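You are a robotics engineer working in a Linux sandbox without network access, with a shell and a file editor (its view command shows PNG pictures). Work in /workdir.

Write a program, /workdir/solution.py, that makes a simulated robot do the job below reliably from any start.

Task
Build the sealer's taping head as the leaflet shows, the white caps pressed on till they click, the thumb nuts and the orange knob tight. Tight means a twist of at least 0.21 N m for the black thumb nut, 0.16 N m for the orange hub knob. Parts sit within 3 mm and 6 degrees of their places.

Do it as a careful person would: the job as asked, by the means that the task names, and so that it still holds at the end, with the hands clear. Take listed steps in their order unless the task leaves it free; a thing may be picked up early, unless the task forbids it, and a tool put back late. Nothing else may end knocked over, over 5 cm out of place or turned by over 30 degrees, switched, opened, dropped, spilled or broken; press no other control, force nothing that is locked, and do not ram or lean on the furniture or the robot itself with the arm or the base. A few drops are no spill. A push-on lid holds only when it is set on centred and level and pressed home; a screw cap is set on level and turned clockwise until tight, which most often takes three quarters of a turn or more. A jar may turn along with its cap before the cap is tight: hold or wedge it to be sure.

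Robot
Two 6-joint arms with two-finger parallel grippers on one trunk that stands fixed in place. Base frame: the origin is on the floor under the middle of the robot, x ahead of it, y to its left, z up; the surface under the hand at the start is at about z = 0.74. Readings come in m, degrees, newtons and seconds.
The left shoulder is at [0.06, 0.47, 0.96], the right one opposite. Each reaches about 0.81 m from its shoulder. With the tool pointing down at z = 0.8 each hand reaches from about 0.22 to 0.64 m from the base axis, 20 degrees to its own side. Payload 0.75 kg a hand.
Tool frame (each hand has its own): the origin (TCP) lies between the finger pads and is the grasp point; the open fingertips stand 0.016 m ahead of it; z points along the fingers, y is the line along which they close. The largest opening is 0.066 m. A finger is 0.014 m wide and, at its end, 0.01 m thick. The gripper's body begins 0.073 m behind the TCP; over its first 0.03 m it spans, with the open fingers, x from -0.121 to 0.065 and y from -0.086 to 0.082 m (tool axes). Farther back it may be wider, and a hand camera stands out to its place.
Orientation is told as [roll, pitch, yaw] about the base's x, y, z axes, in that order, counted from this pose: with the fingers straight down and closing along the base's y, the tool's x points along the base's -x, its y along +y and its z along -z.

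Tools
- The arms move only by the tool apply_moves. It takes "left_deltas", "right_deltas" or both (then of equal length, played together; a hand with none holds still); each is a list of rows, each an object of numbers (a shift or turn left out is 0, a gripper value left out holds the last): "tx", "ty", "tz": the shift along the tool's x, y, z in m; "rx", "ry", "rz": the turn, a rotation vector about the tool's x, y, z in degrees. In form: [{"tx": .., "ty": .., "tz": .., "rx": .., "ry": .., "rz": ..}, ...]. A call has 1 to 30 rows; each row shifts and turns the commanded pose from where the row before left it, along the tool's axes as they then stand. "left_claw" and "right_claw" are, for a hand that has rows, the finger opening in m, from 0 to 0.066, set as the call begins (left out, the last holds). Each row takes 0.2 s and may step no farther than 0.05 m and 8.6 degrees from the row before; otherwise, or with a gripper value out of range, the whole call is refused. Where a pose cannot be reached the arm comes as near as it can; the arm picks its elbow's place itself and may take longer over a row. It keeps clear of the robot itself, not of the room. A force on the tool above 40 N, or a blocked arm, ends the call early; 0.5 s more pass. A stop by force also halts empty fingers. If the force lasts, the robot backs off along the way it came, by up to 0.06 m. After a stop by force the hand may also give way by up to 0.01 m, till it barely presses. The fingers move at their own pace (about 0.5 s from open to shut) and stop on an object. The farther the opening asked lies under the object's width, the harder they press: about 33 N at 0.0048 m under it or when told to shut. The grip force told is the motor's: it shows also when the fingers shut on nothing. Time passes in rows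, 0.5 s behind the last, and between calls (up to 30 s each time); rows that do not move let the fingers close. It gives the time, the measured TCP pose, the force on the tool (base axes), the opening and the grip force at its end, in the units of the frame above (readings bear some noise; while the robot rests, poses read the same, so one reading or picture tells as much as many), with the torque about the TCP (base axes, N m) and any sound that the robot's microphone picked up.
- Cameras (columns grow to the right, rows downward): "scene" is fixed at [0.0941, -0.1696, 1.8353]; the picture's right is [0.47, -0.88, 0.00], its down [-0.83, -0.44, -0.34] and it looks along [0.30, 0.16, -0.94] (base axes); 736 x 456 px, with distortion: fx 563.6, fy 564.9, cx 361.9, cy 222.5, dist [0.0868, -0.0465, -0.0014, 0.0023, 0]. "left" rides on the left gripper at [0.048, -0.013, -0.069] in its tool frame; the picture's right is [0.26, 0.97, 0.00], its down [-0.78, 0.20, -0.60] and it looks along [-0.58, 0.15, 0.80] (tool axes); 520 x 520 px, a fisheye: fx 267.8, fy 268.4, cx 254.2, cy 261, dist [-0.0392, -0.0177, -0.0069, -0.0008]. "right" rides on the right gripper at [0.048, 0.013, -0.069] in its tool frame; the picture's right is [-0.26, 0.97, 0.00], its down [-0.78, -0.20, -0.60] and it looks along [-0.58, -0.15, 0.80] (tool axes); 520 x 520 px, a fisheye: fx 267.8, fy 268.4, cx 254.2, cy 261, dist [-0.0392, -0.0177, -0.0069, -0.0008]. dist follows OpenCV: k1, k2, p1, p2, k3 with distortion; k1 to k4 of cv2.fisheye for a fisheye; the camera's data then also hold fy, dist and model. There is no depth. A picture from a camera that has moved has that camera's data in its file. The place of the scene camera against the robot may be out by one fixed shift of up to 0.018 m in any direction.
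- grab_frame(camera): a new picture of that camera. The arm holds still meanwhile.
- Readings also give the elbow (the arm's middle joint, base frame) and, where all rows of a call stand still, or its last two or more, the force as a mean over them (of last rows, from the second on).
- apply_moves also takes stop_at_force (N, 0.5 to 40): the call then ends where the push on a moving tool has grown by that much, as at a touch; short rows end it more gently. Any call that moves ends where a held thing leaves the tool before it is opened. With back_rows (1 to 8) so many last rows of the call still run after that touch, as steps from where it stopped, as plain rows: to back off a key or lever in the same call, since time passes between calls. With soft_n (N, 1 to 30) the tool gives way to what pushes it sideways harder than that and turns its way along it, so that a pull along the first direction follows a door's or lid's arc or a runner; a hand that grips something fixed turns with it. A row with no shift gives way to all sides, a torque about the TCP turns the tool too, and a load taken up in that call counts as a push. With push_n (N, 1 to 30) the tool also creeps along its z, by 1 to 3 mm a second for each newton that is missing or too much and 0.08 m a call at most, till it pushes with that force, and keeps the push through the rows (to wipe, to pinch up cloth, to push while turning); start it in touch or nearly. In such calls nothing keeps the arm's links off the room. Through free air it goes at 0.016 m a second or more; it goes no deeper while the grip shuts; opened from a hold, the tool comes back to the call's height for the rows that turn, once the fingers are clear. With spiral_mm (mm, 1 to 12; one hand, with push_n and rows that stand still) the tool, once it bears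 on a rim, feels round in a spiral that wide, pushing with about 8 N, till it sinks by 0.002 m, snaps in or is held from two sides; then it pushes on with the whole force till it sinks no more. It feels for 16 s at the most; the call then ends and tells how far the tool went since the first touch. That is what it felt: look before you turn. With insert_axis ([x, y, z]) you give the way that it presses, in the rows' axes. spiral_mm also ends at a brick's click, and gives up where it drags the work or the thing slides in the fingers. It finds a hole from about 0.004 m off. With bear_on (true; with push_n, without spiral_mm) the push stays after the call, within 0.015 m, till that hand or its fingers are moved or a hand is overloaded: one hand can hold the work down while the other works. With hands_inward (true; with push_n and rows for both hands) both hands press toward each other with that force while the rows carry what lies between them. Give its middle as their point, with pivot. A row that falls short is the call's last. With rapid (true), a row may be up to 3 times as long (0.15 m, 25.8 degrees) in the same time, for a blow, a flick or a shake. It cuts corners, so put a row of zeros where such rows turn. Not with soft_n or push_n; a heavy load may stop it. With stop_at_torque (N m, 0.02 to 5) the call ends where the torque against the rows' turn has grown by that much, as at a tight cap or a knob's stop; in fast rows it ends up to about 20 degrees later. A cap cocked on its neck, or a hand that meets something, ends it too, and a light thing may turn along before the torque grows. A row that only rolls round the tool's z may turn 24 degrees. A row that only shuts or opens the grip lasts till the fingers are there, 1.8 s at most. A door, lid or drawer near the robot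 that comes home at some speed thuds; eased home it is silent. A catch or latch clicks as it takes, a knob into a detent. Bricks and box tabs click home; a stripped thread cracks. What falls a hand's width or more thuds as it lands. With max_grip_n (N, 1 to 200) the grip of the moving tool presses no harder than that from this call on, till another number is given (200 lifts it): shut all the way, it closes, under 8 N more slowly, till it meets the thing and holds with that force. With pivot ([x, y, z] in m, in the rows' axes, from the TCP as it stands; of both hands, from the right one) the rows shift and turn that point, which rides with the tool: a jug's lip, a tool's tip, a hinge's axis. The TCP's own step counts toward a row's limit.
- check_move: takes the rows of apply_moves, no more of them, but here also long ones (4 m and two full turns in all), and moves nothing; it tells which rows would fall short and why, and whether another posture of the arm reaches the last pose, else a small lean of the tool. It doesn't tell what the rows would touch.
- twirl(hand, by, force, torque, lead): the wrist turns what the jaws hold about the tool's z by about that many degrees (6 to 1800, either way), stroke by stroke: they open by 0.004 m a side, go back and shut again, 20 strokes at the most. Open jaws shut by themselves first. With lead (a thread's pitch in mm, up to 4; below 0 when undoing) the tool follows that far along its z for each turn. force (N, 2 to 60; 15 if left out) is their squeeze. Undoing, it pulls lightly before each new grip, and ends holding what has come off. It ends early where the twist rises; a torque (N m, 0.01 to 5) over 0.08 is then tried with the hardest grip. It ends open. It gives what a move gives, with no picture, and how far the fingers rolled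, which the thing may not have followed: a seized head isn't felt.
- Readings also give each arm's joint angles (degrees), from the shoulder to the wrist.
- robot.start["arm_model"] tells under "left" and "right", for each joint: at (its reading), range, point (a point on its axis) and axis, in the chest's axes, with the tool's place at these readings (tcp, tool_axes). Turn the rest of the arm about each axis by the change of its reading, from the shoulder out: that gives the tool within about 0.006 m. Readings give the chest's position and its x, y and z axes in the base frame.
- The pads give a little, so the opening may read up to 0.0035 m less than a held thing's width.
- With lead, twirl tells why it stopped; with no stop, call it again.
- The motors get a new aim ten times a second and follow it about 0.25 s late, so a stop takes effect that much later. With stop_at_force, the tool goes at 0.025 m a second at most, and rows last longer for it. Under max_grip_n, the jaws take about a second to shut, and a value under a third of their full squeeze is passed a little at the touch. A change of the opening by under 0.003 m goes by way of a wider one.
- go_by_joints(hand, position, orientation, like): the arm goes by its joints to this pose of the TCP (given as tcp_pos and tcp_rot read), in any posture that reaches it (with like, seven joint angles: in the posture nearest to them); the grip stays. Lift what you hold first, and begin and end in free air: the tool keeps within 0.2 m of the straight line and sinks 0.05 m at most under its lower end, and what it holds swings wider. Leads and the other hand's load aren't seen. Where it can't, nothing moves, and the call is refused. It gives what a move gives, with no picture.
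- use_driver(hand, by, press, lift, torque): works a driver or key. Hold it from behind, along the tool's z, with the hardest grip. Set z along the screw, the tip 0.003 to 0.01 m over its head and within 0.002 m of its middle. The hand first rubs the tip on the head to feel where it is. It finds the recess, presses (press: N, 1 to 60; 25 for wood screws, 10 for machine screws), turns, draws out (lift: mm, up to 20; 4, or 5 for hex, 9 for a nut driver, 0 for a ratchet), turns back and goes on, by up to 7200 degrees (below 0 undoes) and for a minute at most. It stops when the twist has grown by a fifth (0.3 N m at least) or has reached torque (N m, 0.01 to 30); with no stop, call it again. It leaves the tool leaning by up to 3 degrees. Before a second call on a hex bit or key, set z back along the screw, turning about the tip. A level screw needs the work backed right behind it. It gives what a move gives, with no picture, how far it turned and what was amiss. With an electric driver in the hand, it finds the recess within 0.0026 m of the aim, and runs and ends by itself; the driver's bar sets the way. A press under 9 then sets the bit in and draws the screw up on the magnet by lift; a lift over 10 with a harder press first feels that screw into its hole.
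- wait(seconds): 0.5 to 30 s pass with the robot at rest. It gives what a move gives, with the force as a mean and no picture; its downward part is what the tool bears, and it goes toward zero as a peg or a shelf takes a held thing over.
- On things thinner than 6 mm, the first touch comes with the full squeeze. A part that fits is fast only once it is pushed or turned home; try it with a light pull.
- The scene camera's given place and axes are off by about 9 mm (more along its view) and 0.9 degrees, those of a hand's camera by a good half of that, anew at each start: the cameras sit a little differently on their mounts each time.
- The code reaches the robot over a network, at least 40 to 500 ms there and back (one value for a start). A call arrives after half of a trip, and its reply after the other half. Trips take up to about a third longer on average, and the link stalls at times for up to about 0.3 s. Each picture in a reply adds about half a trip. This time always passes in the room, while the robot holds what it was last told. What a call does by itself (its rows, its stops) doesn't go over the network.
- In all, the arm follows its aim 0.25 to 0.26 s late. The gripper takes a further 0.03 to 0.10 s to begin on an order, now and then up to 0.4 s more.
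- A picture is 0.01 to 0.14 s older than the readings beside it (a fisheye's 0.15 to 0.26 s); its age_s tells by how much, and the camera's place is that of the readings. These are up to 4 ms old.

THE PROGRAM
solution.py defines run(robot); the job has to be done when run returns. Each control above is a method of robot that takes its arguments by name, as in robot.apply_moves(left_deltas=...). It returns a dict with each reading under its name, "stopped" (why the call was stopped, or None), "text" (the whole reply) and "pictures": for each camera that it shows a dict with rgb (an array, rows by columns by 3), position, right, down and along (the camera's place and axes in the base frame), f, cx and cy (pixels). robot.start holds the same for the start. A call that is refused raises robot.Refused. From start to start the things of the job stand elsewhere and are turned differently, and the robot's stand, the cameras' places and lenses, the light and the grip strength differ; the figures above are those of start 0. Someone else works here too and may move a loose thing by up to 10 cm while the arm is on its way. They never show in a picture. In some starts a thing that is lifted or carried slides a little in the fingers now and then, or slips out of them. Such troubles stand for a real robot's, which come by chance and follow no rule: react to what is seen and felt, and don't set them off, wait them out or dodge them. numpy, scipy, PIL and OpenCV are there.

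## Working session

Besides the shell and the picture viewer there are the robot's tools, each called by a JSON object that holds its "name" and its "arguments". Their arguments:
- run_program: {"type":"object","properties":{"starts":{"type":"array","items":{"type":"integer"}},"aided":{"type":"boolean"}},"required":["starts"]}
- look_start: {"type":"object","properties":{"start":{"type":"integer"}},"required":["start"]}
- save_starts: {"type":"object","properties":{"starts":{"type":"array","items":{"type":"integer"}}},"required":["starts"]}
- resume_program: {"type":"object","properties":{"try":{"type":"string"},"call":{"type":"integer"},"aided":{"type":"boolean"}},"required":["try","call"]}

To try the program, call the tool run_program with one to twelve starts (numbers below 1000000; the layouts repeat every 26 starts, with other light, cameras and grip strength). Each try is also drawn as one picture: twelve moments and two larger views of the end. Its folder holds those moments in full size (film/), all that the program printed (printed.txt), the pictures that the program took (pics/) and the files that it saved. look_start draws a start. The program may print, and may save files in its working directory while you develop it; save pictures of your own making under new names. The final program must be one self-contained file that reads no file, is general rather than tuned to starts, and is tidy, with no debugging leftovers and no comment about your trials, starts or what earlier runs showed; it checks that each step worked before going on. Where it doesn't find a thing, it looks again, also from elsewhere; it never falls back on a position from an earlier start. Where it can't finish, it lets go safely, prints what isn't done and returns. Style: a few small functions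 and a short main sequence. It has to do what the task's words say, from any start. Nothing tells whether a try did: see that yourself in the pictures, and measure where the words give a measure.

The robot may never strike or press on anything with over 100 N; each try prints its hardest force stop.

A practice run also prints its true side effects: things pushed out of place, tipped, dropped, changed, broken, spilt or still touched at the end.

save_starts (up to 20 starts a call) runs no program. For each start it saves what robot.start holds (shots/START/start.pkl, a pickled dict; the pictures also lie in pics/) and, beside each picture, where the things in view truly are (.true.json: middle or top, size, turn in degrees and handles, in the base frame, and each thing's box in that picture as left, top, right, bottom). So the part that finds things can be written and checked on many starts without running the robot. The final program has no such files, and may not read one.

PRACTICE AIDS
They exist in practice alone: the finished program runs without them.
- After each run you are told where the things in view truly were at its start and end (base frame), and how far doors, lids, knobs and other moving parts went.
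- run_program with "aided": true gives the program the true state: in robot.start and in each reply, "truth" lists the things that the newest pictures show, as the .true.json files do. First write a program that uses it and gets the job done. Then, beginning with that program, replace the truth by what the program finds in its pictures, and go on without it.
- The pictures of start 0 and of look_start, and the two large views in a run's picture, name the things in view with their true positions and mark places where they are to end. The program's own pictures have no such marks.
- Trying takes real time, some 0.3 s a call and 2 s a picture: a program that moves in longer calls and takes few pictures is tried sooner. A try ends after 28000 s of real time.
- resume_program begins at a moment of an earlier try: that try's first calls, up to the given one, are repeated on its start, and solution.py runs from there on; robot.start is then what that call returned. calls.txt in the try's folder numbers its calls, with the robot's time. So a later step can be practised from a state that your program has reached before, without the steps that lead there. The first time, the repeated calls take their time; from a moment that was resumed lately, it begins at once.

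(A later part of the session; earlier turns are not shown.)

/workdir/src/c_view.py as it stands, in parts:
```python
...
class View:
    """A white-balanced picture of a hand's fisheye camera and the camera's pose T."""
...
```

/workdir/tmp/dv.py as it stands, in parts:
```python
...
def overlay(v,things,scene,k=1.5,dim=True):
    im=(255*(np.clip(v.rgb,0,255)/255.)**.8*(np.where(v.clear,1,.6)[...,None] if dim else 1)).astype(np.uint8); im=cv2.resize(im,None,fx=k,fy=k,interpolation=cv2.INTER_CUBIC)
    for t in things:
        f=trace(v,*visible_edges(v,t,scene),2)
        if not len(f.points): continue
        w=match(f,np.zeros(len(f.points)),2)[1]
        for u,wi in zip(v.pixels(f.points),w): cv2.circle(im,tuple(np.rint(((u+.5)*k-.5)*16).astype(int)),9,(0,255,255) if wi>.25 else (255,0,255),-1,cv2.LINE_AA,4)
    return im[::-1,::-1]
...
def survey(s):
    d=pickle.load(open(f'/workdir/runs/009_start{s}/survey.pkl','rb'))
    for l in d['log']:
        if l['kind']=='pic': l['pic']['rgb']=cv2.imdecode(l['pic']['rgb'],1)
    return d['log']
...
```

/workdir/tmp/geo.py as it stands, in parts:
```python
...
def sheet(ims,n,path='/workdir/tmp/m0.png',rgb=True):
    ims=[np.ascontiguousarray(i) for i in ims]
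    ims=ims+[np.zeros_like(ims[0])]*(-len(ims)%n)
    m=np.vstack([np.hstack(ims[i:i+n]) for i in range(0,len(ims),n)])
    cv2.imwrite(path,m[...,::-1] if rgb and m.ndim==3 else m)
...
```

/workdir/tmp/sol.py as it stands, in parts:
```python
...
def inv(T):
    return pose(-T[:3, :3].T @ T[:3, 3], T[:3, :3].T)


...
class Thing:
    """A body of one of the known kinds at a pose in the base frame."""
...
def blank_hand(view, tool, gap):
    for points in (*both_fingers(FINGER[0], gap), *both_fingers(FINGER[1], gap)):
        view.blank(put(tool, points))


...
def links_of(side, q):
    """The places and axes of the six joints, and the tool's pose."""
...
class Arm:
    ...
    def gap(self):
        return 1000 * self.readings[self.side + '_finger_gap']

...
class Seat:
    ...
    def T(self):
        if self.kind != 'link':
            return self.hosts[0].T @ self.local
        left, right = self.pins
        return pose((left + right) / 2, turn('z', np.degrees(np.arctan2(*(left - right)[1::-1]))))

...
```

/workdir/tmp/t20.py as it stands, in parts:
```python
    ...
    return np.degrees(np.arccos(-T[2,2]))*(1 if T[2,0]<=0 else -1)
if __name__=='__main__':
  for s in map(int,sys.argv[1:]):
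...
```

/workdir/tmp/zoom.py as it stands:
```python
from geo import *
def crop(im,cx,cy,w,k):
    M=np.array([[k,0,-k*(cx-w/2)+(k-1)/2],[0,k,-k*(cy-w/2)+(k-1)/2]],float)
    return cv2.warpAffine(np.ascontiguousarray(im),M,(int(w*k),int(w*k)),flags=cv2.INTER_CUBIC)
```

{"name": "run_program", "arguments": {"starts": [0,2]}}

```text
start 0: the program ran to its end; ended at 982 s after 445 calls; force stops 1, the hardest at 43 N; side effects: th roller rear on the floor; picture: runs/011_start0/film.png
truly, at the start (base frame, m): black swing arm middle [0.431, 0.262, 0.773], turned -6.0 degrees; red rubber roller middle [0.364, -0.282, 0.775], turned -178.0 degrees; blue swing arm middle [0.608, 0.241, 0.773], turned -1.0 degrees; black rubber roller middle [0.463, -0.461, 0.765], turned 17.0 degrees; link bar middle [0.476, 0.342, 0.76], turned -4.0 degrees; white guide roller middle [0.419, -0.364, 0.777], turned 73.0 degrees; knurled brass roller middle [0.734, -0.269, 0.767], turned -71.0 degrees; white guide roller middle [0.463, -0.315, 0.777], turned 57.0 degrees; spacer tube middle [0.364, -0.15, 0.77], turned 67.0 degrees; spacer tube middle [0.346, -0.101, 0.77], turned -9.0 degrees; spacer tube middle [0.495, -0.258, 0.78], turned -76.0 degrees; yellow cover plate middle [0.521, 0.487, 0.773], turned 11.0 degrees; tape hub middle [0.603, -0.056, 0.773], turned -168.0 degrees; small tape roll middle [0.56, 0.132, 0.764], turned 76.0 degrees; axle cap middle [0.604, 0.026, 0.747], turned -153.0 degrees; axle cap middle [0.657, -0.151, 0.747], turned 122.0 degrees
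truly, at the end (base frame, m): black swing arm middle [0.394, 0.134, 0.789], turned -140.0 degrees; red rubber roller middle [0.35, 0.097, 0.787], turned 16.0 degrees; blue swing arm middle [0.382, -0.025, 0.789], turned 142.0 degrees; black rubber roller middle [0.312, 0.09, 0.024], turned -95.0 degrees; link bar middle [0.42, 0.069, 0.773], turned 80.0 degrees; white guide roller middle [0.419, -0.364, 0.777], turned 73.0 degrees; knurled brass roller middle [0.734, -0.269, 0.767], turned -71.0 degrees; white guide roller middle [0.463, -0.315, 0.777], turned 57.0 degrees; spacer tube middle [0.364, -0.15, 0.77], turned 67.0 degrees; spacer tube middle [0.324, -0.087, 0.747], turned 59.0 degrees; spacer tube middle [0.495, -0.258, 0.78], turned -76.0 degrees; yellow cover plate middle [0.521, 0.487, 0.773], turned 11.0 degrees; tape hub middle [0.603, -0.056, 0.773], turned -168.0 degrees; small tape roll middle [0.56, 0.132, 0.764], turned 76.0 degrees; axle cap middle [0.604, 0.026, 0.747], turned -153.0 degrees; axle cap middle [0.657, -0.151, 0.747], turned 122.0 degrees
.py", line 1429, in fit_part
    thing = min(bench.loose(seat.kind), key=lambda thing: length(thing.centre - seat.T[:3, 3]))
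                ~~~~~~~~~~~^^^^^^^^^^^
  File "solution.py", line 1281, in loose
    raise Unfinished(f'no {kind} was found')
<run_path>.Unfinished: no black roller was found

start 2: the program ran to its end; ended at 429 s after 222 calls; force stops 1, the hardest at 49 N; side effects: none; picture: runs/011_start2/film.png
truly, at the start (base frame, m): black swing arm middle [0.326, 0.337, 0.773], turned 19.0 degrees; red rubber roller middle [0.533, 0.158, 0.765], turned 82.0 degrees; blue swing arm middle [0.285, 0.137, 0.773], turned -44.0 degrees; black rubber roller middle [0.304, -0.415, 0.765], turned 113.0 degrees; link bar middle [0.48, 0.418, 0.76], turned -10.0 degrees; white guide roller middle [0.628, -0.187, 0.767], turned 98.0 degrees; knurled brass roller middle [0.282, -0.003, 0.767], turned -144.0 degrees; white guide roller middle [0.39, -0.264, 0.777], turned -33.0 degrees; spacer tube middle [0.293, -0.148, 0.78], turned -166.0 degrees; spacer tube middle [0.633, -0.313, 0.77], turned -149.0 degrees; spacer tube middle [0.335, -0.308, 0.78], turned 168.0 degrees; yellow cover plate middle [0.488, 0.556, 0.773], turned 17.0 degrees; tape hub middle [0.481, -0.038, 0.773], turned 41.0 degrees; small tape roll middle [0.535, 0.292, 0.764], turned -33.0 degrees; axle cap middle [0.287, 0.054, 0.747], turned 156.0 degrees; axle cap middle [0.403, -0.215, 0.757], turned 153.0 degrees
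truly, at the end (base frame, m): black swing arm middle [0.344, 0.185, 0.789], turned -144.0 degrees; red rubber roller middle [0.298, 0.15, 0.787], turned -77.0 degrees; blue swing arm middle [0.332, 0.026, 0.789], turned 141.0 degrees; black rubber roller middle [0.299, 0.054, 0.787], turned -45.0 degrees; link bar middle [0.364, 0.121, 0.775], turned 74.0 degrees; white guide roller middle [0.628, -0.187, 0.767], turned 98.0 degrees; knurled brass roller middle [0.282, -0.003, 0.767], turned -144.0 degrees; white guide roller middle [0.39, -0.264, 0.777], turned -33.0 degrees; spacer tube middle [0.293, -0.148, 0.78], turned -166.0 degrees; spacer tube middle [0.633, -0.313, 0.77], turned -149.0 degrees; spacer tube middle [0.335, -0.308, 0.78], turned 168.0 degrees; yellow cover plate middle [0.488, 0.556, 0.773], turned 17.0 degrees; tape hub middle [0.481, -0.038, 0.773], turned 41.0 degrees; small tape roll middle [0.535, 0.292, 0.764], turned -33.0 degrees; axle cap middle [0.287, 0.054, 0.747], turned 156.0 degrees; axle cap middle [0.403, -0.215, 0.757], turned 153.0 degrees
[a],85,0,58))
    ~~~^^^^^^^^^^^^^^^^^^^^^^^^^^^^^
  File "solution.py", line 1553, in fit
    t=fit_part(bench,seat); save_state(bench); return t
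  File "solution.py", line 1432, in fit_part
    raise Unfinished(f'the {seat.kind} cannot be reached')
<run_path>.Unfinished: the cap cannot be reached
```

```bash
cd /workdir; grep -n "stock" runs/011_start2/log.txt | cut -c1-300; awk '/PLAN/{p=1} p' runs/011_start2/log.txt | cut -c1-420 | head -75
```

```text
46:  63  129.4 stock 25s 24 board(430 -224 754 t0L s0.41) leaflet(733 144 874 t61 s0.54) cover(488 557 774 t0L s0.62) roll(535 294 764 t0L s0.51) hub(481 -37 773 t0L s0.36) black arm(325 338 773 t0L s0.51) blue arm(285 138 773 t0L s0.47) link(480 419 761 t0L s0.45) rack(491 488 749 t0L s0.58) red ro
68:  78  181.9 stock 0s 24 
  63  129.4 PLAN black arm(325 338 773 t0L s0.51) left cost 0.0 open 40 tilt -0>0 tcp [-1. -2. 38.] final [365. 201. 756.] 0.2s
  63  129.4  pick
  64  157.4    r free n8 to [ 300. -560. 1020.] miss [-0.2 -1.7  0.2] [-0.05 -0.29  0.12] F[ 1.1 -0.7 -6.5]
  65  162.5    call apply_moves {'left_claw': np.float64(0.04)} gap 40.2 grip 0.0 F [2.7, 0.6, 4.7] Tq [0.12, 0.26, 0.05]  []
  65  162.5    l free n19 to [300.4 327.7 892.2] miss [ 0.8 -1.3 -0.5] [0.11 0.3  0.14] F[2.7 0.6 4.7]
  66  162.5   fit black arm v66 moved [ 0.   0.4 -0.1] [ 0.04 -0.1  -0.07] sup 0.44/434 at [325.3 338.7 773. ]
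  67  164.5    l free n4 to [300.4 328.1 834.1] miss [-0.2  0.6  0.5] [-0.12 -0.08  0.15] F[ 1.3 -0.7  4.2]
  68  164.5   fit black arm v68 moved [ 0.1 -0.1  0. ] [ 0.07 -0.16  0.01] sup 0.44/434 at [325.4 338.6 773. ]
  69  166.7    l free n5 to [300.5 328.  779.6] miss [ 1.5 -0.2  6.1] [-0.17 -0.18  0.14] F[-2.5  4.5 34.4]
  70  167.7    call apply_moves {} gap 41.8 grip 0.2 F [-1.1, 1.3, 0.7] Tq [-0.12, -0.18, -0.06] stopped in row 2 (left hand): the force on the tool passed its limit at 49 N (the readings are from after the stop); the commanded pose is now the measured one ['stops so far: 1, the hardest at 49 N', 'stopped in row 2 (left hand): the force on the tool passed its limit at 49 N (the readings are from after the stop); the 
  70  167.7  recover stopped in row 2 (left hand): the force on the tool passed its limit at 49 N (the readings are from after the stop); the commanded pose is now the measured one
  71  168.7    call apply_moves {'left_claw': np.float64(0.029)} gap 28.7 grip 0.1 F [0.6, 0.2, 1.2] Tq [-0.03, 0.09, 0.07]  ['stops so far: 1, the hardest at 49 N']
  71  168.7  search_near
  72  170.1    call apply_moves {} gap 28.7 grip 0.0 F [-1.5, 0.0, -7.0] Tq [-0.06, -0.26, -0.04]  ['stops so far: 1, the hardest at 49 N']
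  72  170.1    l free n3 to [303.  327.  837.2] miss [ 2.3 -0.3  3.5] [ 0.02 -0.73  0.1 ] F[-1.5  0.  -7. ]
  73  173.7    call apply_moves {'left_claw': np.float64(0.066)} gap 65.8 grip 0.1 F [0.2, -1.4, -6.0] Tq [-0.03, -0.32, 0.03]  ['stops so far: 1, the hardest at 49 N']
  73  173.7    l free n11 to [347.4 450.5 920. ] miss [ 0.7 -1.4  2. ] [-0.04 -0.46  0.19] F[ 0.2 -1.4 -6. ]
  75  177.7    call apply_moves {'left_claw': np.float64(0.066)} gap 65.8 grip 0.1 F [6.8, -2.8, -0.8] Tq [0.04, -0.05, -0.05]  ['stops so far: 1, the hardest at 49 N']
  75  177.7    l free n14 to [289.6 356.4 920. ] miss [-0.3 -0.2  2.1] [-0.6  -0.66  0.1 ] F[ 6.8 -2.8 -0.8]
  77  181.9    call apply_moves {'left_claw': np.float64(0.066)} gap 65.8 grip 0.0 F [-3.4, 5.7, -0.9] Tq [-0.1, 0.02, -0.04]  ['stops so far: 1, the hardest at 49 N']
  77  181.9    l free n14 to [249.8 253.3 920. ] miss [-0.6  1.2  0.1] [ 0.35 -0.11  0.4 ] F[-3.4  5.7 -0.9]
  78  181.9 stock 0s 24 
  78  181.9 PLAN black arm(325 339 773 t0L s0.51) left cost 0.0 open 40 tilt 0>0 tcp [ 0.  2. 38.] final [365. 201. 756.] 0.2s
  78  181.9  pick
  79  187.9    call apply_moves {'left_claw': np.float64(0.04)} gap 39.9 grip 0.1 F [-2.7, 0.7, 1.2] Tq [-0.08, -0.15, -0.01]  ['stops so far: 1, the hardest at 49 N']
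  79  187.9    l free n19 to [299.7 331.9 892.6] miss [ 1.1 -1.6 -1.7] [-0.22 -0.14 -0.08] F[-2.7  0.7  1.2]
  80  187.9   fit black arm v80 moved [ 2.1 -1.1 -0.7] [-0.02 -0.06 -0.45] sup 0.43/433 at [327.6 337.6 772.3]
  81  189.8    call apply_moves {} gap 39.9 grip 0.0 F [0.9, -0.8, 4.2] Tq [0.13, 0.28, 0.08]  ['stops so far: 1, the hardest at 49 N']
  81  189.8    l free n4 to [301.8 331.1 833.8] miss [ 1.2 -1.   1.6] [-0.09  0.17  0.09] F[ 0.9 -0.8  4.2]
  82  189.8   fit black arm v82 moved [-0.1  0.2  0.2] [ 0.02 -0.07 -0.05] sup 0.41/433 at [327.4 337.8 772.5]
  83  191.3    call apply_moves {} gap 39.9 grip 0.1 F [2.7, -1.5, 4.8] Tq [0.1, 0.3, 0.08]  ['stops so far: 1, the hardest at 49 N']
  83  191.3    l free n1 to [301.6 331.3 834. ] miss [-0.5 -0.1 -0.3] [-0.04  0.36  0.14] F[ 2.7 -1.5  4.8]
  84  193.3    call apply_moves {} gap 39.6 grip 0.1 F [2.0, -0.5, 4.3] Tq [0.17, 0.29, -0.01]  ['stops so far: 1, the hardest at 49 N']
  84  193.3    l free n5 to [301.6 331.3 779. ] miss [-0.1 -1.5  0.9] [ 0.1  -0.44 -0.16] F[ 2.  -0.5  4.3]
  85  194.5    call apply_moves {} gap 39.6 grip 0.0 F [-5.9, 3.7, 4.2] Tq [0.21, 0.25, -0.06]  ['stops so far: 1, the hardest at 49 N']
  85  194.5    l free n1 to [301.6 331.3 777.5] miss [ 0.6 -2.2  1.2] [-0.22 -0.43 -0.15] F[-5.9  3.7  4.2]
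  86  195.7    call apply_moves {} gap 39.6 grip 0.0 F [-4.8, 2.1, 1.2] Tq [-0.2, -0.26, 0.01]  ['stops so far: 1, the hardest at 49 N']
  86  195.7    l free n1 to [301.6 331.3 777.5] miss [ 2.  -0.6  0.4] [-0.12 -0.08  0.14] F[-4.8  2.1  1.2]
  87  196.9    call apply_moves {} gap 39.6 grip 0.0 F [0.4, 0.8, 3.4] Tq [0.14, 0.25, -0.02]  ['stops so far: 1, the hardest at 49 N']
  87  196.9    l free n1 to [301.6 331.3 777.5] miss [-0.   0.6 -1.2] [0.02 0.16 0.14] F[0.4 0.8 3.4]
  88  198.1    call apply_moves {'left_claw': np.float64(0.0)} gap 21.3 grip 21.0 F [-1.3, 2.4, 5.5] Tq [-0.03, -0.07, 0.05]  ['stops so far: 1, the hardest at 49 N']
  88  198.1  insert
  89  204.8    call apply_moves {} gap 21.3 grip 21.3 F [-6.7, 6.1, -1.4] Tq [-0.19, -0.2, 0.02]  ['stops so far: 1, the hardest at 49 N']
  90  207.8    call apply_moves {} gap 21.3 grip 21.3 F [2.2, -0.8, 3.5] Tq [0.23, 0.21, 0.05]  ['stops so far: 1, the hardest at 49 N']
  90  207.8    l free n39 to [364.9 200.9 833.7] miss [-0.7  0.5 -1. ] [ 0.29  0.23 -0.01] F[ 2.2 -0.8  3.5]
  91  207.8   fit black arm v91 moved [ 0.9  1.2 -0.4] [ 0.02 -0.18  0.44] sup 0.40/283 at [341.6 188.8 866.4]
  91  207.8   cam v91 moved [ 0.1 -0.4 -0.5] [0.06 0.05 0.03] sup ['0.59/545']
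  92  209.3    call apply_moves {} gap 21.3 grip 21.3 F [1.7, -0.6, 3.2] Tq [0.16, 0.25, 0.02]  ['stops so far: 1, the hardest at 49 N']
  92  209.3    l free n2 to [364.9 200.9 817.7] miss [-0.5  0.8  0.7] [ 0.17  0.05 -0.39] F[ 1.7 -0.6  3.2]
  93  210.6    call apply_moves {} gap 21.3 grip 21.0 F [-3.2, 2.9, 0.1] Tq [-0.17, -0.29, 0.01]  ['stops so far: 1, the hardest at 49 N']
  93  210.6    l free n1 to [364.9 200.9 817.7] miss [-1.1  0.4 -1.8] [-0.08 -0.1   0.02] F[-3.2  2.9  0.1]
  94  211.8    call apply_moves {} gap 21.3 grip 21.5 F [-5.3, 4.4, 0.1] Tq [0.02, -0.08, -0.02]  ['stops so far: 1, the hardest at 49 N']
  94  211.8    l free n1 to [364.9 200.9 817.7] miss [-0.2  1.  -0.8] [ 0.09 -0.   -0.08] F[-5.3  4.4  0.1]
  95  213.0    call apply_moves {} gap 21.3 grip 21.1 F [-4.9, 5.0, 0.8] Tq [0.04, -0.14, -0.06]  ['stops so far: 1, the hardest at 49 N']
  95  213.0    l free n1 to [364.9 200.9 817.7] miss [ 0.1  0.8 -0.7] [ 0.   -0.05 -0.08] F[-4.9  5.   0.8]
  96  214.2    call apply_moves {} gap 21.3 grip 21.5 F [-6.7, 7.3, -0.4] Tq [-0.17, -0.27, -0.09]  ['stops so far: 1, the hardest at 49 N']
  96  214.2    l free n1 to [364.9 200.9 817.7] miss [ 0.6 -1.7  0.9] [-0.12 -0.24 -0.18] F[-6.7  7.3 -0.4]
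  97  214.2   fit black arm v97 moved [ 0.1  0.  -0.1] [-0.02 -0.03 -0.11] sup 0.38/284 at [342.2 185.2 851.6]
  97  214.2   cam v97 moved [-0.   0.   0.1] [ 0.02 -0.02  0.02] sup ['0.57/552']
  98  215.6    call apply_moves {} gap 21.3 grip 21.2 F [0.8, -0.9, 3.8] Tq [0.2, 0.27, 0.01]  ['stops so far: 1, the hardest at 49 N']
  98  215.6    l free n1 to [364.9 200.9 814.7] miss [-1.9  0.3 -1.4] [ 0.13  0.08 -0.04] F[ 0.8 -0.9  3.8]
  99  216.8    call apply_moves {} gap 21.3 grip 21.3 F [-6.9, 6.2, -0.4] Tq [-0.17, -0.29, 0.04]  ['stops so far: 1, the hardest at 49 N']
  99  216.8    l free n1 to [364.9 200.9 814.7] miss [ 1.  -1.7  0.2] [-0.08 -0.16 -0.14] F[-6.9  6.2 -0.4]
 100  218.2    call apply_moves {} gap 21.3 grip 20.8 F [5.5, -6.3, -4.3] Tq [-0.08, -0.15, 0.0]  ['stops so far: 1, the hardest at 49 N']
 100  218.2    l free n1 to [364.9 200.9 814.7] miss [ 0.9  0.9 -0.5] [-0.06  0.2   0.35] F[ 5.5 -6.3 -4.3]
 101  219.4    call apply_moves {} gap 21.3 grip 21.1 F [3.5, -2.0, -4.1] Tq [-0.2, -0.17, 0.02]  ['stops so far: 1, the hardest at 49 N']
 101  219.4    l free n1 to [364.9 200.9 814.7] miss [ 0.8  1.  -0.4] [-0.06  0.2   0.35] F[ 3.5 -2.  -4.1]
 102  220.7    call apply_moves {} gap 21.3 grip 20.7 F [2.8, -2.1, -3.7] Tq [-0.08, -0.03, 0.08]  ['stops so far: 1, the hardest at 49 N']
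 102  220.7    l free n1 to [364.9 200.9 814.7] miss [-0.2  0.6 -0.5] [-0.06  0.2   0.15] F[ 2.8 -2.1 -3.7]
 103  222.7    call apply_moves {} gap 21.3 grip 20.8 F [3.3, -0.9, 4.0] Tq [0.16, 0.18, 0.06]  ['stops so far: 1, the hardest at 49 N']
 103  222.7    l TOUCH n4 to [364.9 200.9 804.7] miss [ 0.1 -0.2 -0.2] [-0.04 -0.03 -0.13] F[ 3.3 -0.9  4. ]
 104  224.7    call apply_moves {} gap 21.3 grip 20.7 F [4.0, -1.2, 3.3] Tq [0.19, 0.19, 0.04]  ['stops so far: 1, the hardest at 49 N']
 104  224.7    l TOUCH n5 to [364.9 200.9 784.5] miss [0.4 0.2 0.7] [ 0.03 -0.13 -0.19] F[ 4.  -1.2  3.3]
 105  226.7    call apply_moves {} gap 21.3 grip 21.5 F [2.8, -0.7, 3.7] Tq [0.22, 0.22, 0.02]  ['stops so far: 1, the hardest at 49 N']
 105  226.7    l TOUCH n5 to [364.9 200.9 765.2] miss [ 0.3 -0.3  0. ] [ 0.18  0.04 -0.26] F[ 2.8 -0.7  3.7]
```

```bash
cd /workdir; cat > lg.sh <<'EOF'
#!/bin/bash
# lg.sh run from to [all]
awk -v a=$2 -v b=$3 '$1+0>=a && $1+0<=b' runs/$1/log.txt | sed "s/np.float64//g; s/'stops so far[^']*',\? \?//; s/ \[\]$//; s/  */ /g; s/\[ /[/g; s/ \]/]/g; s/call apply_moves //; s/; the commanded pose is now the measured one//g; s/ (the readings are from after the stop)//g" | grep -v '^ \?[0-9]* [0-9.]* {} gap.*\] *$' | if [ -z "$4" ]; then grep -v ' free n' | grep -v "{'[a-z]*_claw': (0.0[0-9][0-9]*)} gap"; else cat; fi | cut -c1-${W:-260}
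EOF
chmod +x lg.sh; W=420 ./lg.sh 011_start2 106 300 | grep -v ' cam v' | grep -v 'pick$\|insert$\|check_seated$'
```

```text
 106 228.3 l TOUCH n3 to [364.9 200.9 755.] miss [0.6 0.1 1.2] [0.05 0.06 -0.05] F[0.3 -0.8 3.1]
 109 232.5 fit black arm v109 moved [0.3 -0.4 0.4] [0.13 0.19 -0.01] sup 0.31/433 at [341.9 187. 789.1]
 109 232.5 SEATED black arm [0.3 -0.4 0.4] [0.13 0.19 -0.05] sup 0.31
 109 232.5 PLAN blue arm(285 138 773 t0L s0.47) left cost 0.0 open 40 tilt 0>0 tcp [2. 1. 38.] final [365. 1. 756.] 0.2s
 111 236.1 fit blue arm v111 moved [0.1 0.1 -0.6] [0.1 -0.08 0.09] sup 0.46/415 at [284.8 138.1 772.1]
 113 238.3 fit blue arm v113 moved [-0.1 0. 0.4] [-0.06 -0.05 -0.1] sup 0.45/399 at [284.7 138.2 772.5]
 117 244.2 {'left_claw': (0.0)} gap 20.7 grip 20.5 F [-1.9, 3.7, 4.1] Tq [0.28, 0.22, 0.01] 
 120 254.0 fit blue arm v120 moved [-1.3 0.9 -0.3] [0.61 -0.37 0.03] sup 0.25/149 at [328.5 25.7 865.]
 123 256.8 fit blue arm v123 moved [-0.7 0.2 0.6] [0.23 -0.24 0.16] sup 0.24/149 at [329.3 25.4 848.9]
 129 265.5 l TOUCH n5 to [365.3 0.9 804.7] miss [-2.5 0. -3.9] [0.26 0.14 -0.06] F[-5.2 7.4 1.]
 130 267.5 l TOUCH n5 to [365.3 0.9 780.8] miss [-1.9 -0.7 -1.5] [0.27 0.13 -0.02] F[0.5 -2.4 3.6]
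 131 269.5 l TOUCH n5 to [365.3 0.9 759.3] miss [-1.9 -1.5 -0.6] [-0.14 0.15 0.01] F[-0.5 -0.4 5.1]
 132 270.7 l TOUCH n1 to [365.3 0.9 755.] miss [-1.6 -1.4 1.6] [-0.14 0.15 -0.09] F[-5.2 6.1 5.6]
 135 274.5 fit blue arm v135 moved [-0.2 -0. 0.5] [-0.61 -0.28 -1.42] sup 0.19/318 at [330.9 23.2 789.5]
 135 274.5 SEATED blue arm [-0.2 -0. 0.5] [-0.61 -0.28 -1.51] sup 0.19
 135 274.5 PLAN link(480 419 761 t0L s0.45) left cost 0.5 open 36 tilt -10>-10 tcp [13. 0. 9.] final [364. 119. 770.] 0.2s
 138 283.5 fit link v138 moved [0.4 -0.1 0.2] [-0.04 -0.07 0.02] sup 0.61/213 at [480. 419.1 761.3]
 140 285.7 fit link v140 moved [-0.2 0.2 -0.] [-0.01 -0.14 -0.02] sup 0.58/176 at [479.8 419.3 761.3]
 144 291.5 {'left_claw': (0.0)} gap 17.4 grip 20.5 F [-0.3, -1.2, 4.8] Tq [0.14, 0.22, -0.01] 
 146 298.1 fit link v146 moved [0.7 1.2 -0.1] [-0.22 -0.04 -0.36] sup 0.49/151 at [361.8 118.6 811.]
 146 298.1 fit black arm v146 moved [0.1 -0. 0.] [0. 0. -0.27] sup 0.33/213 at [342.3 186.9 788.8]
 146 298.1 fit blue arm v146 moved [-0. -0. -0.] [-0. -0. -0.62] sup 0.12/91 at [331. 24.1 788.8]
 152 305.2 fit link v152 moved [0.5 0.4 1.8] [-0.17 -1.33 0.39] sup 0.50/155 at [364.6 119.4 793.]
 152 305.2 fit black arm v152 moved [0.1 -0. 0.] [0. 0. 0.15] sup 0.34/158 at [342.2 186.8 788.8]
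 152 305.2 fit blue arm v152 moved [-0. -0. -0.] [-0. 0. -3.8] sup 0.40/68 at [332.7 26.3 788.8]
 156 311.3 l TOUCH n4 to [365. 119.9 777.5] miss [1.8 -2.3 6.9] [-0.32 -0.44 0.12] F[-6.8 6.9 11.5]
 157 317.2 {'push_n': np.int64(8), 'spiral_mm': np.int64(3), 'insert_axis': array([-0.2, 0. , 1.])} gap 17.4 grip 20.9 F [-1.2, 0.2, 3.0] Tq [-0.02, -0.23, 0.02] stopped in row 2 (left hand): it sank and bears again, or is held from two sides ['the left tool went since the first touch: [-0.0046, 0.0018, -0.0153]', 'stopped in row 2 (left hand): it sank and bears again, or is held from two sides']
 160 321.0 fit black arm v160 moved [-0. -0. 0.] [0.01 0. 4.6] sup 0.31/314 at [343.4 185.1 788.8]
 160 321.0 fit blue arm v160 moved [-0. 0. -0.] [-0. 0. 0.03] sup 0.34/236 at [332.6 26.3 788.8]
 160 321.0 fit link v160 moved [0.1 1.6 -0.1] [-0.24 -0.78 -0.14] sup 0.57/200 at [363.4 120.4 774.3]
 160 321.0 SEATED link [-0.7 0.6 -0.1] [-0.25 -0.78 -0.71] sup 0.57
 160 321.0 PLAN red roller(533 159 765 t0L s0.78) left cost 0.1 open 66 tilt 10>10 tcp [2. -1. 32.] final [296. 150. 762.] 0.3s
 162 327.8 fit red roller v162 moved [0.6 -0.4 -1.1] [-0. -0.06 -0.] sup 0.77/197 at [533.4 158.6 763.7]
 164 329.8 fit red roller v164 moved [-0.1 0.1 0.8] [-0.07 -0.13 -0.02] sup 0.78/196 at [533.3 158.7 764.5]
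 170 338.2 {'left_claw': (0.0)} gap 46.8 grip 21.2 F [-9.8, 7.5, 2.5] Tq [-0.17, -0.28, 0.03] 
 173 347.9 fit red roller v173 moved [-0. 1.2 -1.1] [0.09 -0.4 0.34] sup 0.67/151 at [298.5 148.8 873.5]
 173 347.9 fit black arm v173 moved [-0. -0.1 0.] [0.02 -0. -0.] sup 0.31/243 at [343.4 185.2 788.8]
 179 355.3 fit red roller v179 moved [0. 0. -0.] [0.02 -0.02 -0.01] sup 0.67/151 at [296.8 151.2 850.7]
 179 355.3 fit black arm v179 moved [-0. -0.1 0.] [0.02 -0. -0.05] sup 0.26/208 at [343.3 185.4 788.8]
 185 363.8 l TOUCH n4 to [296.3 150.6 806.6] miss [-0.3 0.4 0.4] [-0.25 -0.11 -0.18] F[-0.2 -1.2 2.6]
 186 365.6 l TOUCH n4 to [296.3 150.6 787.1] miss [-0.4 1.1 -0.1] [-0.25 -0.23 -0.04] F[1.6 -1.5 2.8]
 187 367.6 l TOUCH n5 to [296.3 150.6 767.] miss [0.6 -1.8 1.1] [-0.53 -0.19 -0.17] F[-0.5 0.5 2.7]
 188 369.0 l TOUCH n2 to [296.3 150.6 761.] miss [1.1 -0.7 0.6] [-0.15 -0.37 -0.22] F[2.7 -2.9 6.9]
 191 374.1 fit black arm v191 moved [-0.1 0. 0.] [-0.01 -0.01 -0.77] sup 0.28/243 at [343.2 185.6 788.8]
 191 374.1 fit red roller v191 moved [-1.2 -0.8 -1.2] [-0.16 0.2 0.] sup 0.76/187 at [297. 151.6 785.8]
 191 374.1 SEATED red roller [-1.3 0.7 -1.2] [-0.13 0.23 -14.45] sup 0.76
 191 374.1 PLAN black roller(305 -413 765 t0L s0.74) right cost 0.1 open 66 tilt -10>-10 tcp [2. 0. 32.] final [298. 53. 762.] 0.3s
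 195 387.1 fit black roller v195 moved [0.1 -0.5 -0.6] [0.01 -0.09 0.] sup 0.79/191 at [304.9 -413.5 764.8]
 197 389.0 fit black roller v197 moved [-0.1 -0.2 0.1] [-0.06 -0.11 -0.02] sup 0.76/191 at [304.8 -413.7 764.9]
 203 397.5 {'right_claw': (0.0)} gap 47.1 grip 20.4 F [7.5, 1.5, 0.2] Tq [0.04, 0.3, -0.01] 
 206 407.3 fit black roller v206 moved [-0.2 0.1 -0.6] [0.33 -0.33 0.28] sup 0.58/161 at [301.8 54.9 863.2]
 206 407.3 fit blue arm v206 moved [-0. 0.1 0.] [-0.02 -0.01 0.1] sup 0.34/196 at [332.5 26.1 788.8]
 210 411.5 fit black roller v210 moved [-0. -0. 0.] [-0. 0.05 -0.] sup 0.56/161 at [298.3 53.7 851.1]
 210 411.5 fit blue arm v210 moved [-0. 0.1 0.] [-0.03 -0. -0.2] sup 0.35/196 at [332.6 26.1 788.8]
 216 419.8 r TOUCH n3 to [298.1 52.9 806.6] miss [0.9 1.3 1.7] [0.39 -0.26 -0.07] F[2.4 5.9 2.6]
 217 421.8 r TOUCH n5 to [298.1 52.9 788.3] miss [1.2 1.5 2.8] [0.59 -0.3 -0.28] F[1.7 2.6 4.4]
 218 423.8 r TOUCH n5 to [298.1 52.9 771.2] miss [-0.7 -0. -1.4] [-0.12 0.3 0.16] F[-3.4 -9.1 1.3]
 219 425.2 r TOUCH n2 to [298.1 52.9 761.] miss [0.8 1.5 1.3] [0.22 -0. 0.12] F[0. -1.2 4.4]
 222 429.0 fit blue arm v222 moved [0.1 0.1 -0.] [-0.02 0.02 -0.83] sup 0.37/251 at [332.8 26.5 788.8]
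 222 429.0 fit black roller v222 moved [-1.1 -0.7 -0.7] [1.17 -0.41 -0.] sup 0.54/182 at [298.9 54.5 786.3]
 222 429.0 SEATED black roller [0. -0.2 -0.7] [1.28 0.22 60.95] sup 0.54
 222 429.0 PLAN cap(287 55 746 t0L s0.42) left cost inf open 0 tilt 180>-180 tcp [-2. 0. 0.] final [296. 152. 814.] 0.7s
 222 429.0 Traceback (most recent call last):
```

```bash
cd /workdir; W=330 ./lg.sh 011_start0 64 340 | grep -v ' cam v' | grep -v 'pick$\|insert$\|check_seated$' | awk '/PLAN black roller/{p=1} p || /PLAN|SEATED|recover|spiral|claw/' | head -60
```

```text
 74 177.3 {'left_claw': (0.0)} gap 21.6 grip 33.3 F [-6.2, 3.0, 3.9] Tq [0.18, 0.3, -0.04] 
 89 210.4 {'push_n': np.int64(8), 'spiral_mm': np.int64(3), 'insert_axis': array([0.1, 0. , 1.])} gap 21.6 grip 33.4 F [4.5, -3.7, 1.3] Tq [0.25, 0.19, 0.0] stopped in row 2 (left hand): it sank and bears again, or is held from two sides ['the left tool went since the first touch: [-0.0045, 0.0006, -0.0322]', 'stopped in row 2 (
 95 219.9 SEATED black arm [-0.5 -0.4 1.8] [0.49 0.43 5.61] sup 0.25
 95 219.9 PLAN blue arm(608 240 773 t0L s0.51) left cost 2.5 open 40 tilt -0>0 tcp [-2. -1. 38.] via [572. 273. 740.] 1.0s
 104 235.0 {'left_claw': (0.0)} gap 20.7 grip 32.6 F [-15.4, 7.6, 2.8] Tq [-0.11, -0.25, 0.05] 
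 112 252.5 PLAN blue arm(536 252 773 t0L s0.51) left cost 0.5 open 40 tilt 20>20 tcp [-2. 0. 39.] final [414. -51. 756.] 0.2s
 119 263.7 {'left_claw': (0.0)} gap 20.2 grip 33.0 F [-2.6, 1.7, 5.1] Tq [-0.13, -0.05, -0.03] 
 139 295.4 SEATED blue arm [0.2 -0. -0.4] [0.36 -0.15 0.26] sup 0.29
 139 295.4 PLAN link(475 341 761 t0L s0.43) left cost 0.5 open 36 tilt -10>-10 tcp [13. 0. 9.] final [412. 68. 770.] 0.2s
 146 307.7 {'left_claw': (0.0)} gap 17.2 grip 33.0 F [0.0, -0.2, 6.0] Tq [0.16, -0.05, -0.03] 
 161 336.1 {'push_n': np.int64(8), 'spiral_mm': np.int64(3), 'insert_axis': array([-0.2, 0. , 1.])} gap 17.2 grip 33.3 F [0.8, -1.9, 4.5] Tq [0.21, -0.11, 0.02] stopped in row 2 (left hand): it sank and bears again, or is held from two sides ['the left tool went since the first touch: [0.0024, 0.003, -0.0088]', 'stopped in row 2
 165 341.7 SEATED link [1.1 -3.4 -2.7] [1.27 -1.28 0.17] sup 0.39
 165 341.7 PLAN red roller(363 -283 775 t0L s0.75) right cost 0.8 open 66 tilt 20>20 tcp [-2. 0. 33.] final [343. 102. 762.] 0.3s
 176 366.2 {'right_claw': (0.0)} gap 46.1 grip 32.9 F [1.5, 0.8, -0.2] Tq [0.01, 0.09, 0.03] 
 192 407.2 {'push_n': np.int64(8), 'spiral_mm': np.int64(3), 'insert_axis': array([0.4, 0. , 0.9])} gap 46.1 grip 33.7 F [3.1, 11.5, 16.7] Tq [-0.34, 0.48, 0.05] ['the right tool went since the first touch: [-0.0012, 0.0035, 0.0002]']
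 192 407.2 recover the red roller did not go on
 202 441.9 PLAN red roller(344 290 765 t0L s0.75) left cost 0.0 open 66 tilt 0>0 tcp [1. 2. 32.] final [345. 100. 762.] 0.3s
 206 456.4 recover the red roller is not where it was
 215 476.8 PLAN red roller(314 155 765 t0L s0.71) left cost 0.1 open 66 tilt 0>0 tcp [1. -2. 32.] final [345. 100. 762.] 0.4s
 224 494.1 {'left_claw': (0.0)} gap 46.5 grip 32.8 F [-5.8, 7.1, 2.4] Tq [0.09, 0.0, -0.03] 
 238 534.5 {'push_n': np.int64(8), 'spiral_mm': np.int64(3), 'insert_axis': array([-0.1, 0. , 1.])} gap 46.5 grip 33.0 F [-9.8, 9.8, 9.7] Tq [0.13, 0.01, 0.02] ['the left tool went since the first touch: [-0.001, 0.0015, 0.0]']
 238 534.5 recover the red roller did not go on
 244 546.8 PLAN red roller(344 290 765 t0L s0.71) left cost 0.0 open 66 tilt 0>0 tcp [1. -2. 32.] final [345. 100. 762.] 0.4s
 252 558.1 {'left_claw': (0.0)} gap 47.4 grip 32.6 F [-1.1, 0.3, 6.2] Tq [-0.13, -0.29, -0.04] 
 270 586.0 SEATED red roller [-0.2 -0.2 -0.8] [-0.26 0.22 -75.29] sup 0.78
 270 586.0 PLAN black roller(462 -462 765 t0L s0.69) right cost 0.0 open 66 tilt 0>0 tcp [2. -1. 32.] final [338. -13. 762.] 0.4s
 273 596.8 fit black roller v273 moved [0.6 -0.5 -1.] [-0.04 -0.05 -0.] sup 0.71/198 at [462.2 -462.4 763.9]
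 275 599.5 fit black roller v275 moved [0.1 0.5 0.7] [0.04 -0.26 0.03] sup 0.77/153 at [462.3 -461.9 764.7]
 283 613.5 {'right_claw': (0.0)} gap 47.4 grip 32.6 F [-2.5, -0.2, 4.3] Tq [-0.01, 0.33, -0.05] 
 286 621.6 fit black roller v286 moved [-0.4 -0.3 0.5] [0.27 -0.28 -0.12] sup 0.70/156 at [320.5 -61.2 829.6]
 286 621.6 fit blue arm v286 moved [0. -0. -0.] [0.01 0.01 -0.13] sup 0.42/160 at [376.9 -32.4 788.8]
 292 631.6 fit black roller v292 moved [-0. -0. 0.] [0. 0.02 -0.01] sup 0.60/156 at [333.6 -10.9 851.1]
 292 631.6 fit blue arm v292 moved [0. 0. -0.] [-0. 0. -0.] sup 0.01/16 at [376.9 -32.4 788.8]
 294 634.8 recover stopped in row 4 (right hand): the force on the tool passed its limit at 43 N
 294 634.8 put_down
 296 640.0 fit black roller v296 moved [-0.1 -0. -5.9] [-0.34 -11.37 -0.28] sup 0.70/150 at [258.8 67.5 771.4]
 303 672.1 r TOUCH n56 to [344. 290. 739.] miss [-90. -219.8 13.5] [1.14 -1.13 1.33] F[2. 5.3 1.6]
 305 677.1 PLAN black roller(344 290 765 t0L s0.69) left cost 0.0 open 66 tilt 0>-0 tcp [2. -1. 32.] final [338. -13. 762.] 0.3s
 310 689.3 fit black roller v310 moved [-0.1 1. -0.] [-0. -0. 0.] sup 0.01/193 at [343.9 291. 765.]
 310 689.3 recover the black roller is not where it was
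 311 690.8 search_near
 320 718.0 stock 1s 23 
 320 718.0 search_all
```

```bash
cd /workdir; W=250 ./lg.sh 011_start0 283 294 all | grep -v ' fit '; sed -n '284,286p' runs/011_start0/calls.txt | cut -c1-300; cat > tmp/sv.py <<'EOF'
from dv import *
def snaps(run):
    f=open(f'/workdir/runs/{run}/snaps.pkl','rb'); o=[]
    while True:
        try: o.append(pickle.load(f))
        except EOFError: return o
def vload(run,n,T=None):
    d=pickle.load(open(f'/workdir/runs/{run}/v{n:04d}.pkl','rb')); p=dict(d['pic']); p['rgb']=cv2.imdecode(p['rgb'],1); v=View(p,d['gain']); v.T=d['T']; v.n=n; v.q=d['q']; v.mount=d['mount']; v.gap=d['gap']; v.side=d['side']
    blank_hand(v,v.T@inv(d['mount']),d['gap'])
    if T is not None: v.T=T
    return v
def mk(e):
    t=Thing(e[0],e[1])
    if len(e)>2: t.loose=e[2]
    if len(e)>3: t.level=e[3]
    return t
def state(run,n):
    S=[s for s in snaps(run) if s['views'][-1][0]==n]
    if not S: return vload(run,n),[],[]
    s=S[-1]; sc=[mk(e) for e in s['scene']]; return vload(run,n,s['views'][-1][1]),sc,[sc[x['k']] for x in S if x['k']>=0]
if __name__=='__main__':
    ims=[]; run=sys.argv[1]; k=float(sys.argv[2])
    for a in sys.argv[3:]:
        if 'start' in a: run=a; continue
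        v,sc,th=state(run,int(a.rstrip('r'))); im=overlay(v,[] if a[-1]=='r' else th,sc,k,False).copy(); cv2.putText(im,a,(5,20),0,.6,(255,255,0),2); ims.append(im)
    import os; os.system('rm -f /workdir/tmp/m0.png'); sheet(ims,min(len(ims),int(1600/(520*k))))
EOF
cd tmp; python3 sv.py 011_start0 1 93 94 95 164 165 186 2>&1 | tail -1; ls ../runs/011_start0/v*.pkl | sed 's/.*v0//; s/.pkl//' | tr '\n' ' '
```

```text
 283 613.5 {'right_claw': (0.0)} gap 47.4 grip 32.6 F [-2.5, -0.2, 4.3] Tq [-0.01, 0.33, -0.05] 
 283 613.5 insert
 285 621.6 r free n28 to [337.8 -13.2 842.4] miss [-15.1 -52.7 -36.7] [-11.86 -5.44 6.23] F[-5.9 -12.3 -1.1]
 286 621.6 cam v286 moved [-0.1 -0.5 -0.4] [-0.07 0.04 0.01] sup ['0.40/240']
 287 625.2 r free n10 to [337.9 -13. 826.4] miss [-49.9 21.2 -17.6] [4.89 5.74 2.76] F[-3.9 -6.5 0.2]
 288 627.3 r free n5 to [337.9 -13. 826.4] miss [0.8 -8.6 -7.1] [-2.24 -3.03 3.11] F[-8.9 -11.8 -2.1]
 289 628.9 r free n3 to [337.9 -13. 826.4] miss [-14.5 4.4 -2.1] [0.93 2.36 0.13] F[-4.6 -8. 0.3]
 290 630.4 r free n2 to [337.9 -13. 826.4] miss [2.9 -4.7 -1.1] [-1.19 -1.42 0.53] F[-9.2 -14. -0.8]
 291 631.6 r free n1 to [337.9 -13. 826.4] miss [-4.8 2.3 -0.1] [0.68 1.06 0.53] F[-4.7 -7.6 0.3]
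 292 631.6 cam v292 moved [-0.1 -0.3 -0.2] [0.14 -0.13 0.03] sup ['0.44/416']
 293 633.4 r free n2 to [337.9 -13. 816.6] miss [7.9 10.5 4.] [2.47 -2. 0.31] F[-7.8 -10.4 2.2]
 294 634.8 recover stopped in row 4 (right hand): the force on the tool passed its limit at 43 N
 294 634.8 put_down
284 620.2 s apply_moves
285 621.6 s apply_moves
286 621.8 s grab_frame
FileNotFoundError: [Errno 2] No such file or directory: '/workdir/runs/011_start0/v0093.pkl'
004 006 008 010 012 014 016 018 020 022 024 026 028 030 032 035 037 039 041 043 045 047 049 051 053 055 057 059 061 063 066 068 077 082 095 097 099 107 114 116 121 127 139 141 143 148 154 165 169 171 179 185 194 206 210 213 215 217 219 227 233 240 246 248 254 259 270 273 275 286 292 296 310 314 317 320 323 326 328 330 332 334 336 338 340 342 344 346 348 350 352 355 357 359 361 363 365 367 369 371 373 375 377 379 381 383 386 388 390 392 394 396 398 400 402 404 406 408 410 412 414 417 419 421 423 425 427 429 431 433 435 437 439 441 443 445 
```

```bash
cd /workdir/tmp; cat > p4.py <<'EOF'
from dv import *
import glob
D=[]
for s in(0,1):
    for l in pickle.load(open(f'../runs/010_start{s}/play.pkl','rb'))[1:]:
        for h,hn in enumerate(('left','right')): D.append((hn,l['q'][h],l['q'][h]-l['cmd'][h],l['f'][h],0))
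for f in glob.glob('../runs/009_start*/survey.pkl'):
    for l in pickle.load(open(f,'rb'))['log']:
        if l['kind']=='move' and l['still']==3: h=l['hand']; D.append((h,l['qm'],l['qm']-l['q'],np.r_[l['st'][h+'_force'],l['st'][h+'_torque']],1))
tau=[];X=[]
for h,q,lag,f,_ in D:
    P,A,T=links_of(h,q); tau.append((A*(np.cross((T[:3,3]-P)/1000,f[:3])+f[3:])).sum(1))
    g=lambda p: (A*np.cross((p-P)/1000,(0,0,-9.81))).sum(1)
    X.append(np.c_[g(P[2])*(np.arange(6)<2),g(P[3])*(np.arange(6)<3),g(T[:3,3]),np.ones(6)])
tau=np.array(tau); X=np.array(X); lag=np.array([d[2] for d in D]); k=np.array([d[4] for d in D])
for j in range(6):
    A=np.c_[tau[:,j],X[:,j]]; c=np.linalg.lstsq(A,lag[:,j],rcond=None)[0]; r=lag[:,j]-A@c
    print(j,np.array2string(c,precision=3),'lag sd %.2f  resid %.3f %.3f'%(lag[:,j].std(),r[k==0].std(),r[k==1].std()),'tau sd %.2f'%tau[:,j].std())
EOF
python3 p4.py
```

```text
0 [ 0.17   0.     0.     0.    -0.026] lag sd 0.18  resid 0.136 0.203 tau sd 0.39
1 [0.246 0.036 0.031 0.152 0.189] lag sd 1.09  resid 0.781 1.190 tau sd 1.78
2 [ 0.124  0.     0.211 -0.006 -0.285] lag sd 0.49  resid 0.264 0.399 tau sd 2.82
3 [0.169 0.    0.    0.577 0.006] lag sd 0.26  resid 0.221 0.232 tau sd 0.15
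4 [-0.001 -0.     0.     0.214  0.017] lag sd 0.30  resid 0.261 0.328 tau sd 1.85
5 [ 1.753  0.     0.     0.    -0.032] lag sd 0.33  resid 0.267 0.386 tau sd 0.05
```

```bash
cd /workdir; for a in "011_start2 157 160" "011_start0 89 94" "011_start0 161 164" "011_start0 192 202" "011_start0 238 241" "011_start0 272 274"; do W=150 ./lg.sh $a all | grep ' free\| TOUCH\|spiral'; echo; done; grep -A0 "^ 157 .*call" runs/011_start2/log.txt | cut -c300-900; cd tmp;  python3 sv.py 011_start0 1 82 95 154 165 185 194
```

```text
 157 317.2 {'push_n': np.int64(8), 'spiral_mm': np.int64(3), 'insert_axis': array([-0.2, 0. , 1.])} gap 17.4 grip 20.9 F [-1.2, 0.2, 3.0] Tq [-0.02, -
 159 321.0 l free n7 to [367.3 132.3 855.] miss [1.3 -2.6 8.5] [-0.96 -0.78 -0.39] F[-0.5 0.2 -6.3]

 89 210.4 {'push_n': np.int64(8), 'spiral_mm': np.int64(3), 'insert_axis': array([0.1, 0. , 1.])} gap 21.6 grip 33.4 F [4.5, -3.7, 1.3] Tq [0.25, 0.19
 90 212.5 l TOUCH n5 to [414.5 149.2 759.5] miss [-0.6 -1.9 8.1] [-0.51 -0.26 -0.13] F[-14.9 11.5 1.2]
 91 214.3 l TOUCH n3 to [414.5 149.2 755.] miss [-0.5 -1.8 9.8] [-0.39 -0.18 -0.35] F[-14.2 10.2 7.]
 92 216.0 l TOUCH n2 to [414.5 149.2 755.] miss [-0.6 -2. 9.3] [-0.39 -0.19 -0.15] F[-14.1 10.4 5.1]
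 94 219.9 l free n7 to [416.9 145.8 882.1] miss [2.2 -0.1 10.2] [-0.71 -1.01 0.14] F[-0.7 1.3 -6.]

 161 336.1 {'push_n': np.int64(8), 'spiral_mm': np.int64(3), 'insert_axis': array([-0.2, 0. , 1.])} gap 17.2 grip 33.3 F [0.8, -1.9, 4.5] Tq [0.21, -0
 162 337.8 l TOUCH n3 to [411.5 66.5 769.] miss [4. -3.4 10.3] [-0.93 -1.35 -0.12] F[-11.6 10.5 1.1]
 164 341.7 l free n7 to [419.5 76.4 866.1] miss [3.8 -2. 11.3] [-0.92 -1.22 0.12] F[-0.6 -0.1 -5.8]

 192 407.2 {'push_n': np.int64(8), 'spiral_mm': np.int64(3), 'insert_axis': array([0.4, 0. , 0.9])} gap 46.1 grip 33.7 F [3.1, 11.5, 16.7] Tq [-0.34, 
 193 411.2 r free n10 to [292.5 138.9 765.] miss [3.3 -3.3 -0.9] [-0.15 -0.41 0.14] F[-2. 0.6 12.1]
 195 412.6 r free n14 to [344. 290. 745.] miss [-46.6 -150.2 -2.4] [-2.04 -0.23 1.21] F[-8.1 -23.6 1.2]
 196 416.6 r free n14 to [344. 290. 745.] miss [-46.4 -147.4 -4.2] [-1.17 -0.07 0.73] F[-5.8 -19.3 1.3]
 197 421.7 r free n13 to [344. 290. 745.] miss [-40.4 -115.5 135.6] [10.79 -3.37 0.37] F[-0.4 -3.8 -6.1]
 198 426.9 r free n16 to [344. 290. 745.] miss [-30.1 -86.2 88.5] [18.04 -6.65 1.62] F[-0.2 -0.7 1.3]
 200 436.4 r TOUCH n35 to [344. 290. 739.] miss [-38.9 -139.3 30.1] [7.1 -2.42 -0.71] F[-6. -13.9 1.6]
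 202 441.9 r free n6 to [304.3 147.4 871.3] miss [13.8 39.1 163.2] [18.36 -5.97 -0.16] F[-1.5 -3.9 -0.6]

 238 534.5 {'push_n': np.int64(8), 'spiral_mm': np.int64(3), 'insert_axis': array([-0.1, 0. , 1.])} gap 46.5 grip 33.0 F [-9.8, 9.8, 9.7] Tq [0.13, 0.
 239 539.4 l free n16 to [344. 290. 765.] miss [-0.7 -1.4 -4.4] [-0.12 0.18 0.64] F[2. -1.1 2.8]
 241 541.1 l free n2 to [344. 290. 745.] miss [-0.3 -0.1 -1.9] [0.18 0.03 0.57] F[1.3 -1.2 4.3]

 272 596.8 r free n14 to [463.5 -462.4 876.2] miss [34.6 37.2 19.1] [-1.52 -3.7 -2.18] F[-8.2 -2. 0.7]
 274 599.5 r free n6 to [464.1 -462.9 817.3] miss [-15.9 -50.6 -1.3] [-2.23 2.2 -5.59] F[2.4 -0.3 3.8]

easured one ['the left tool went since the first touch: [-0.0046, 0.0018, -0.0153]', 'stops so far: 1, the hardest at 49 N', 'stopped in row 2 (left hand): it sank and bears again, or is held from two sides; the commanded pose is now the measured one']
```

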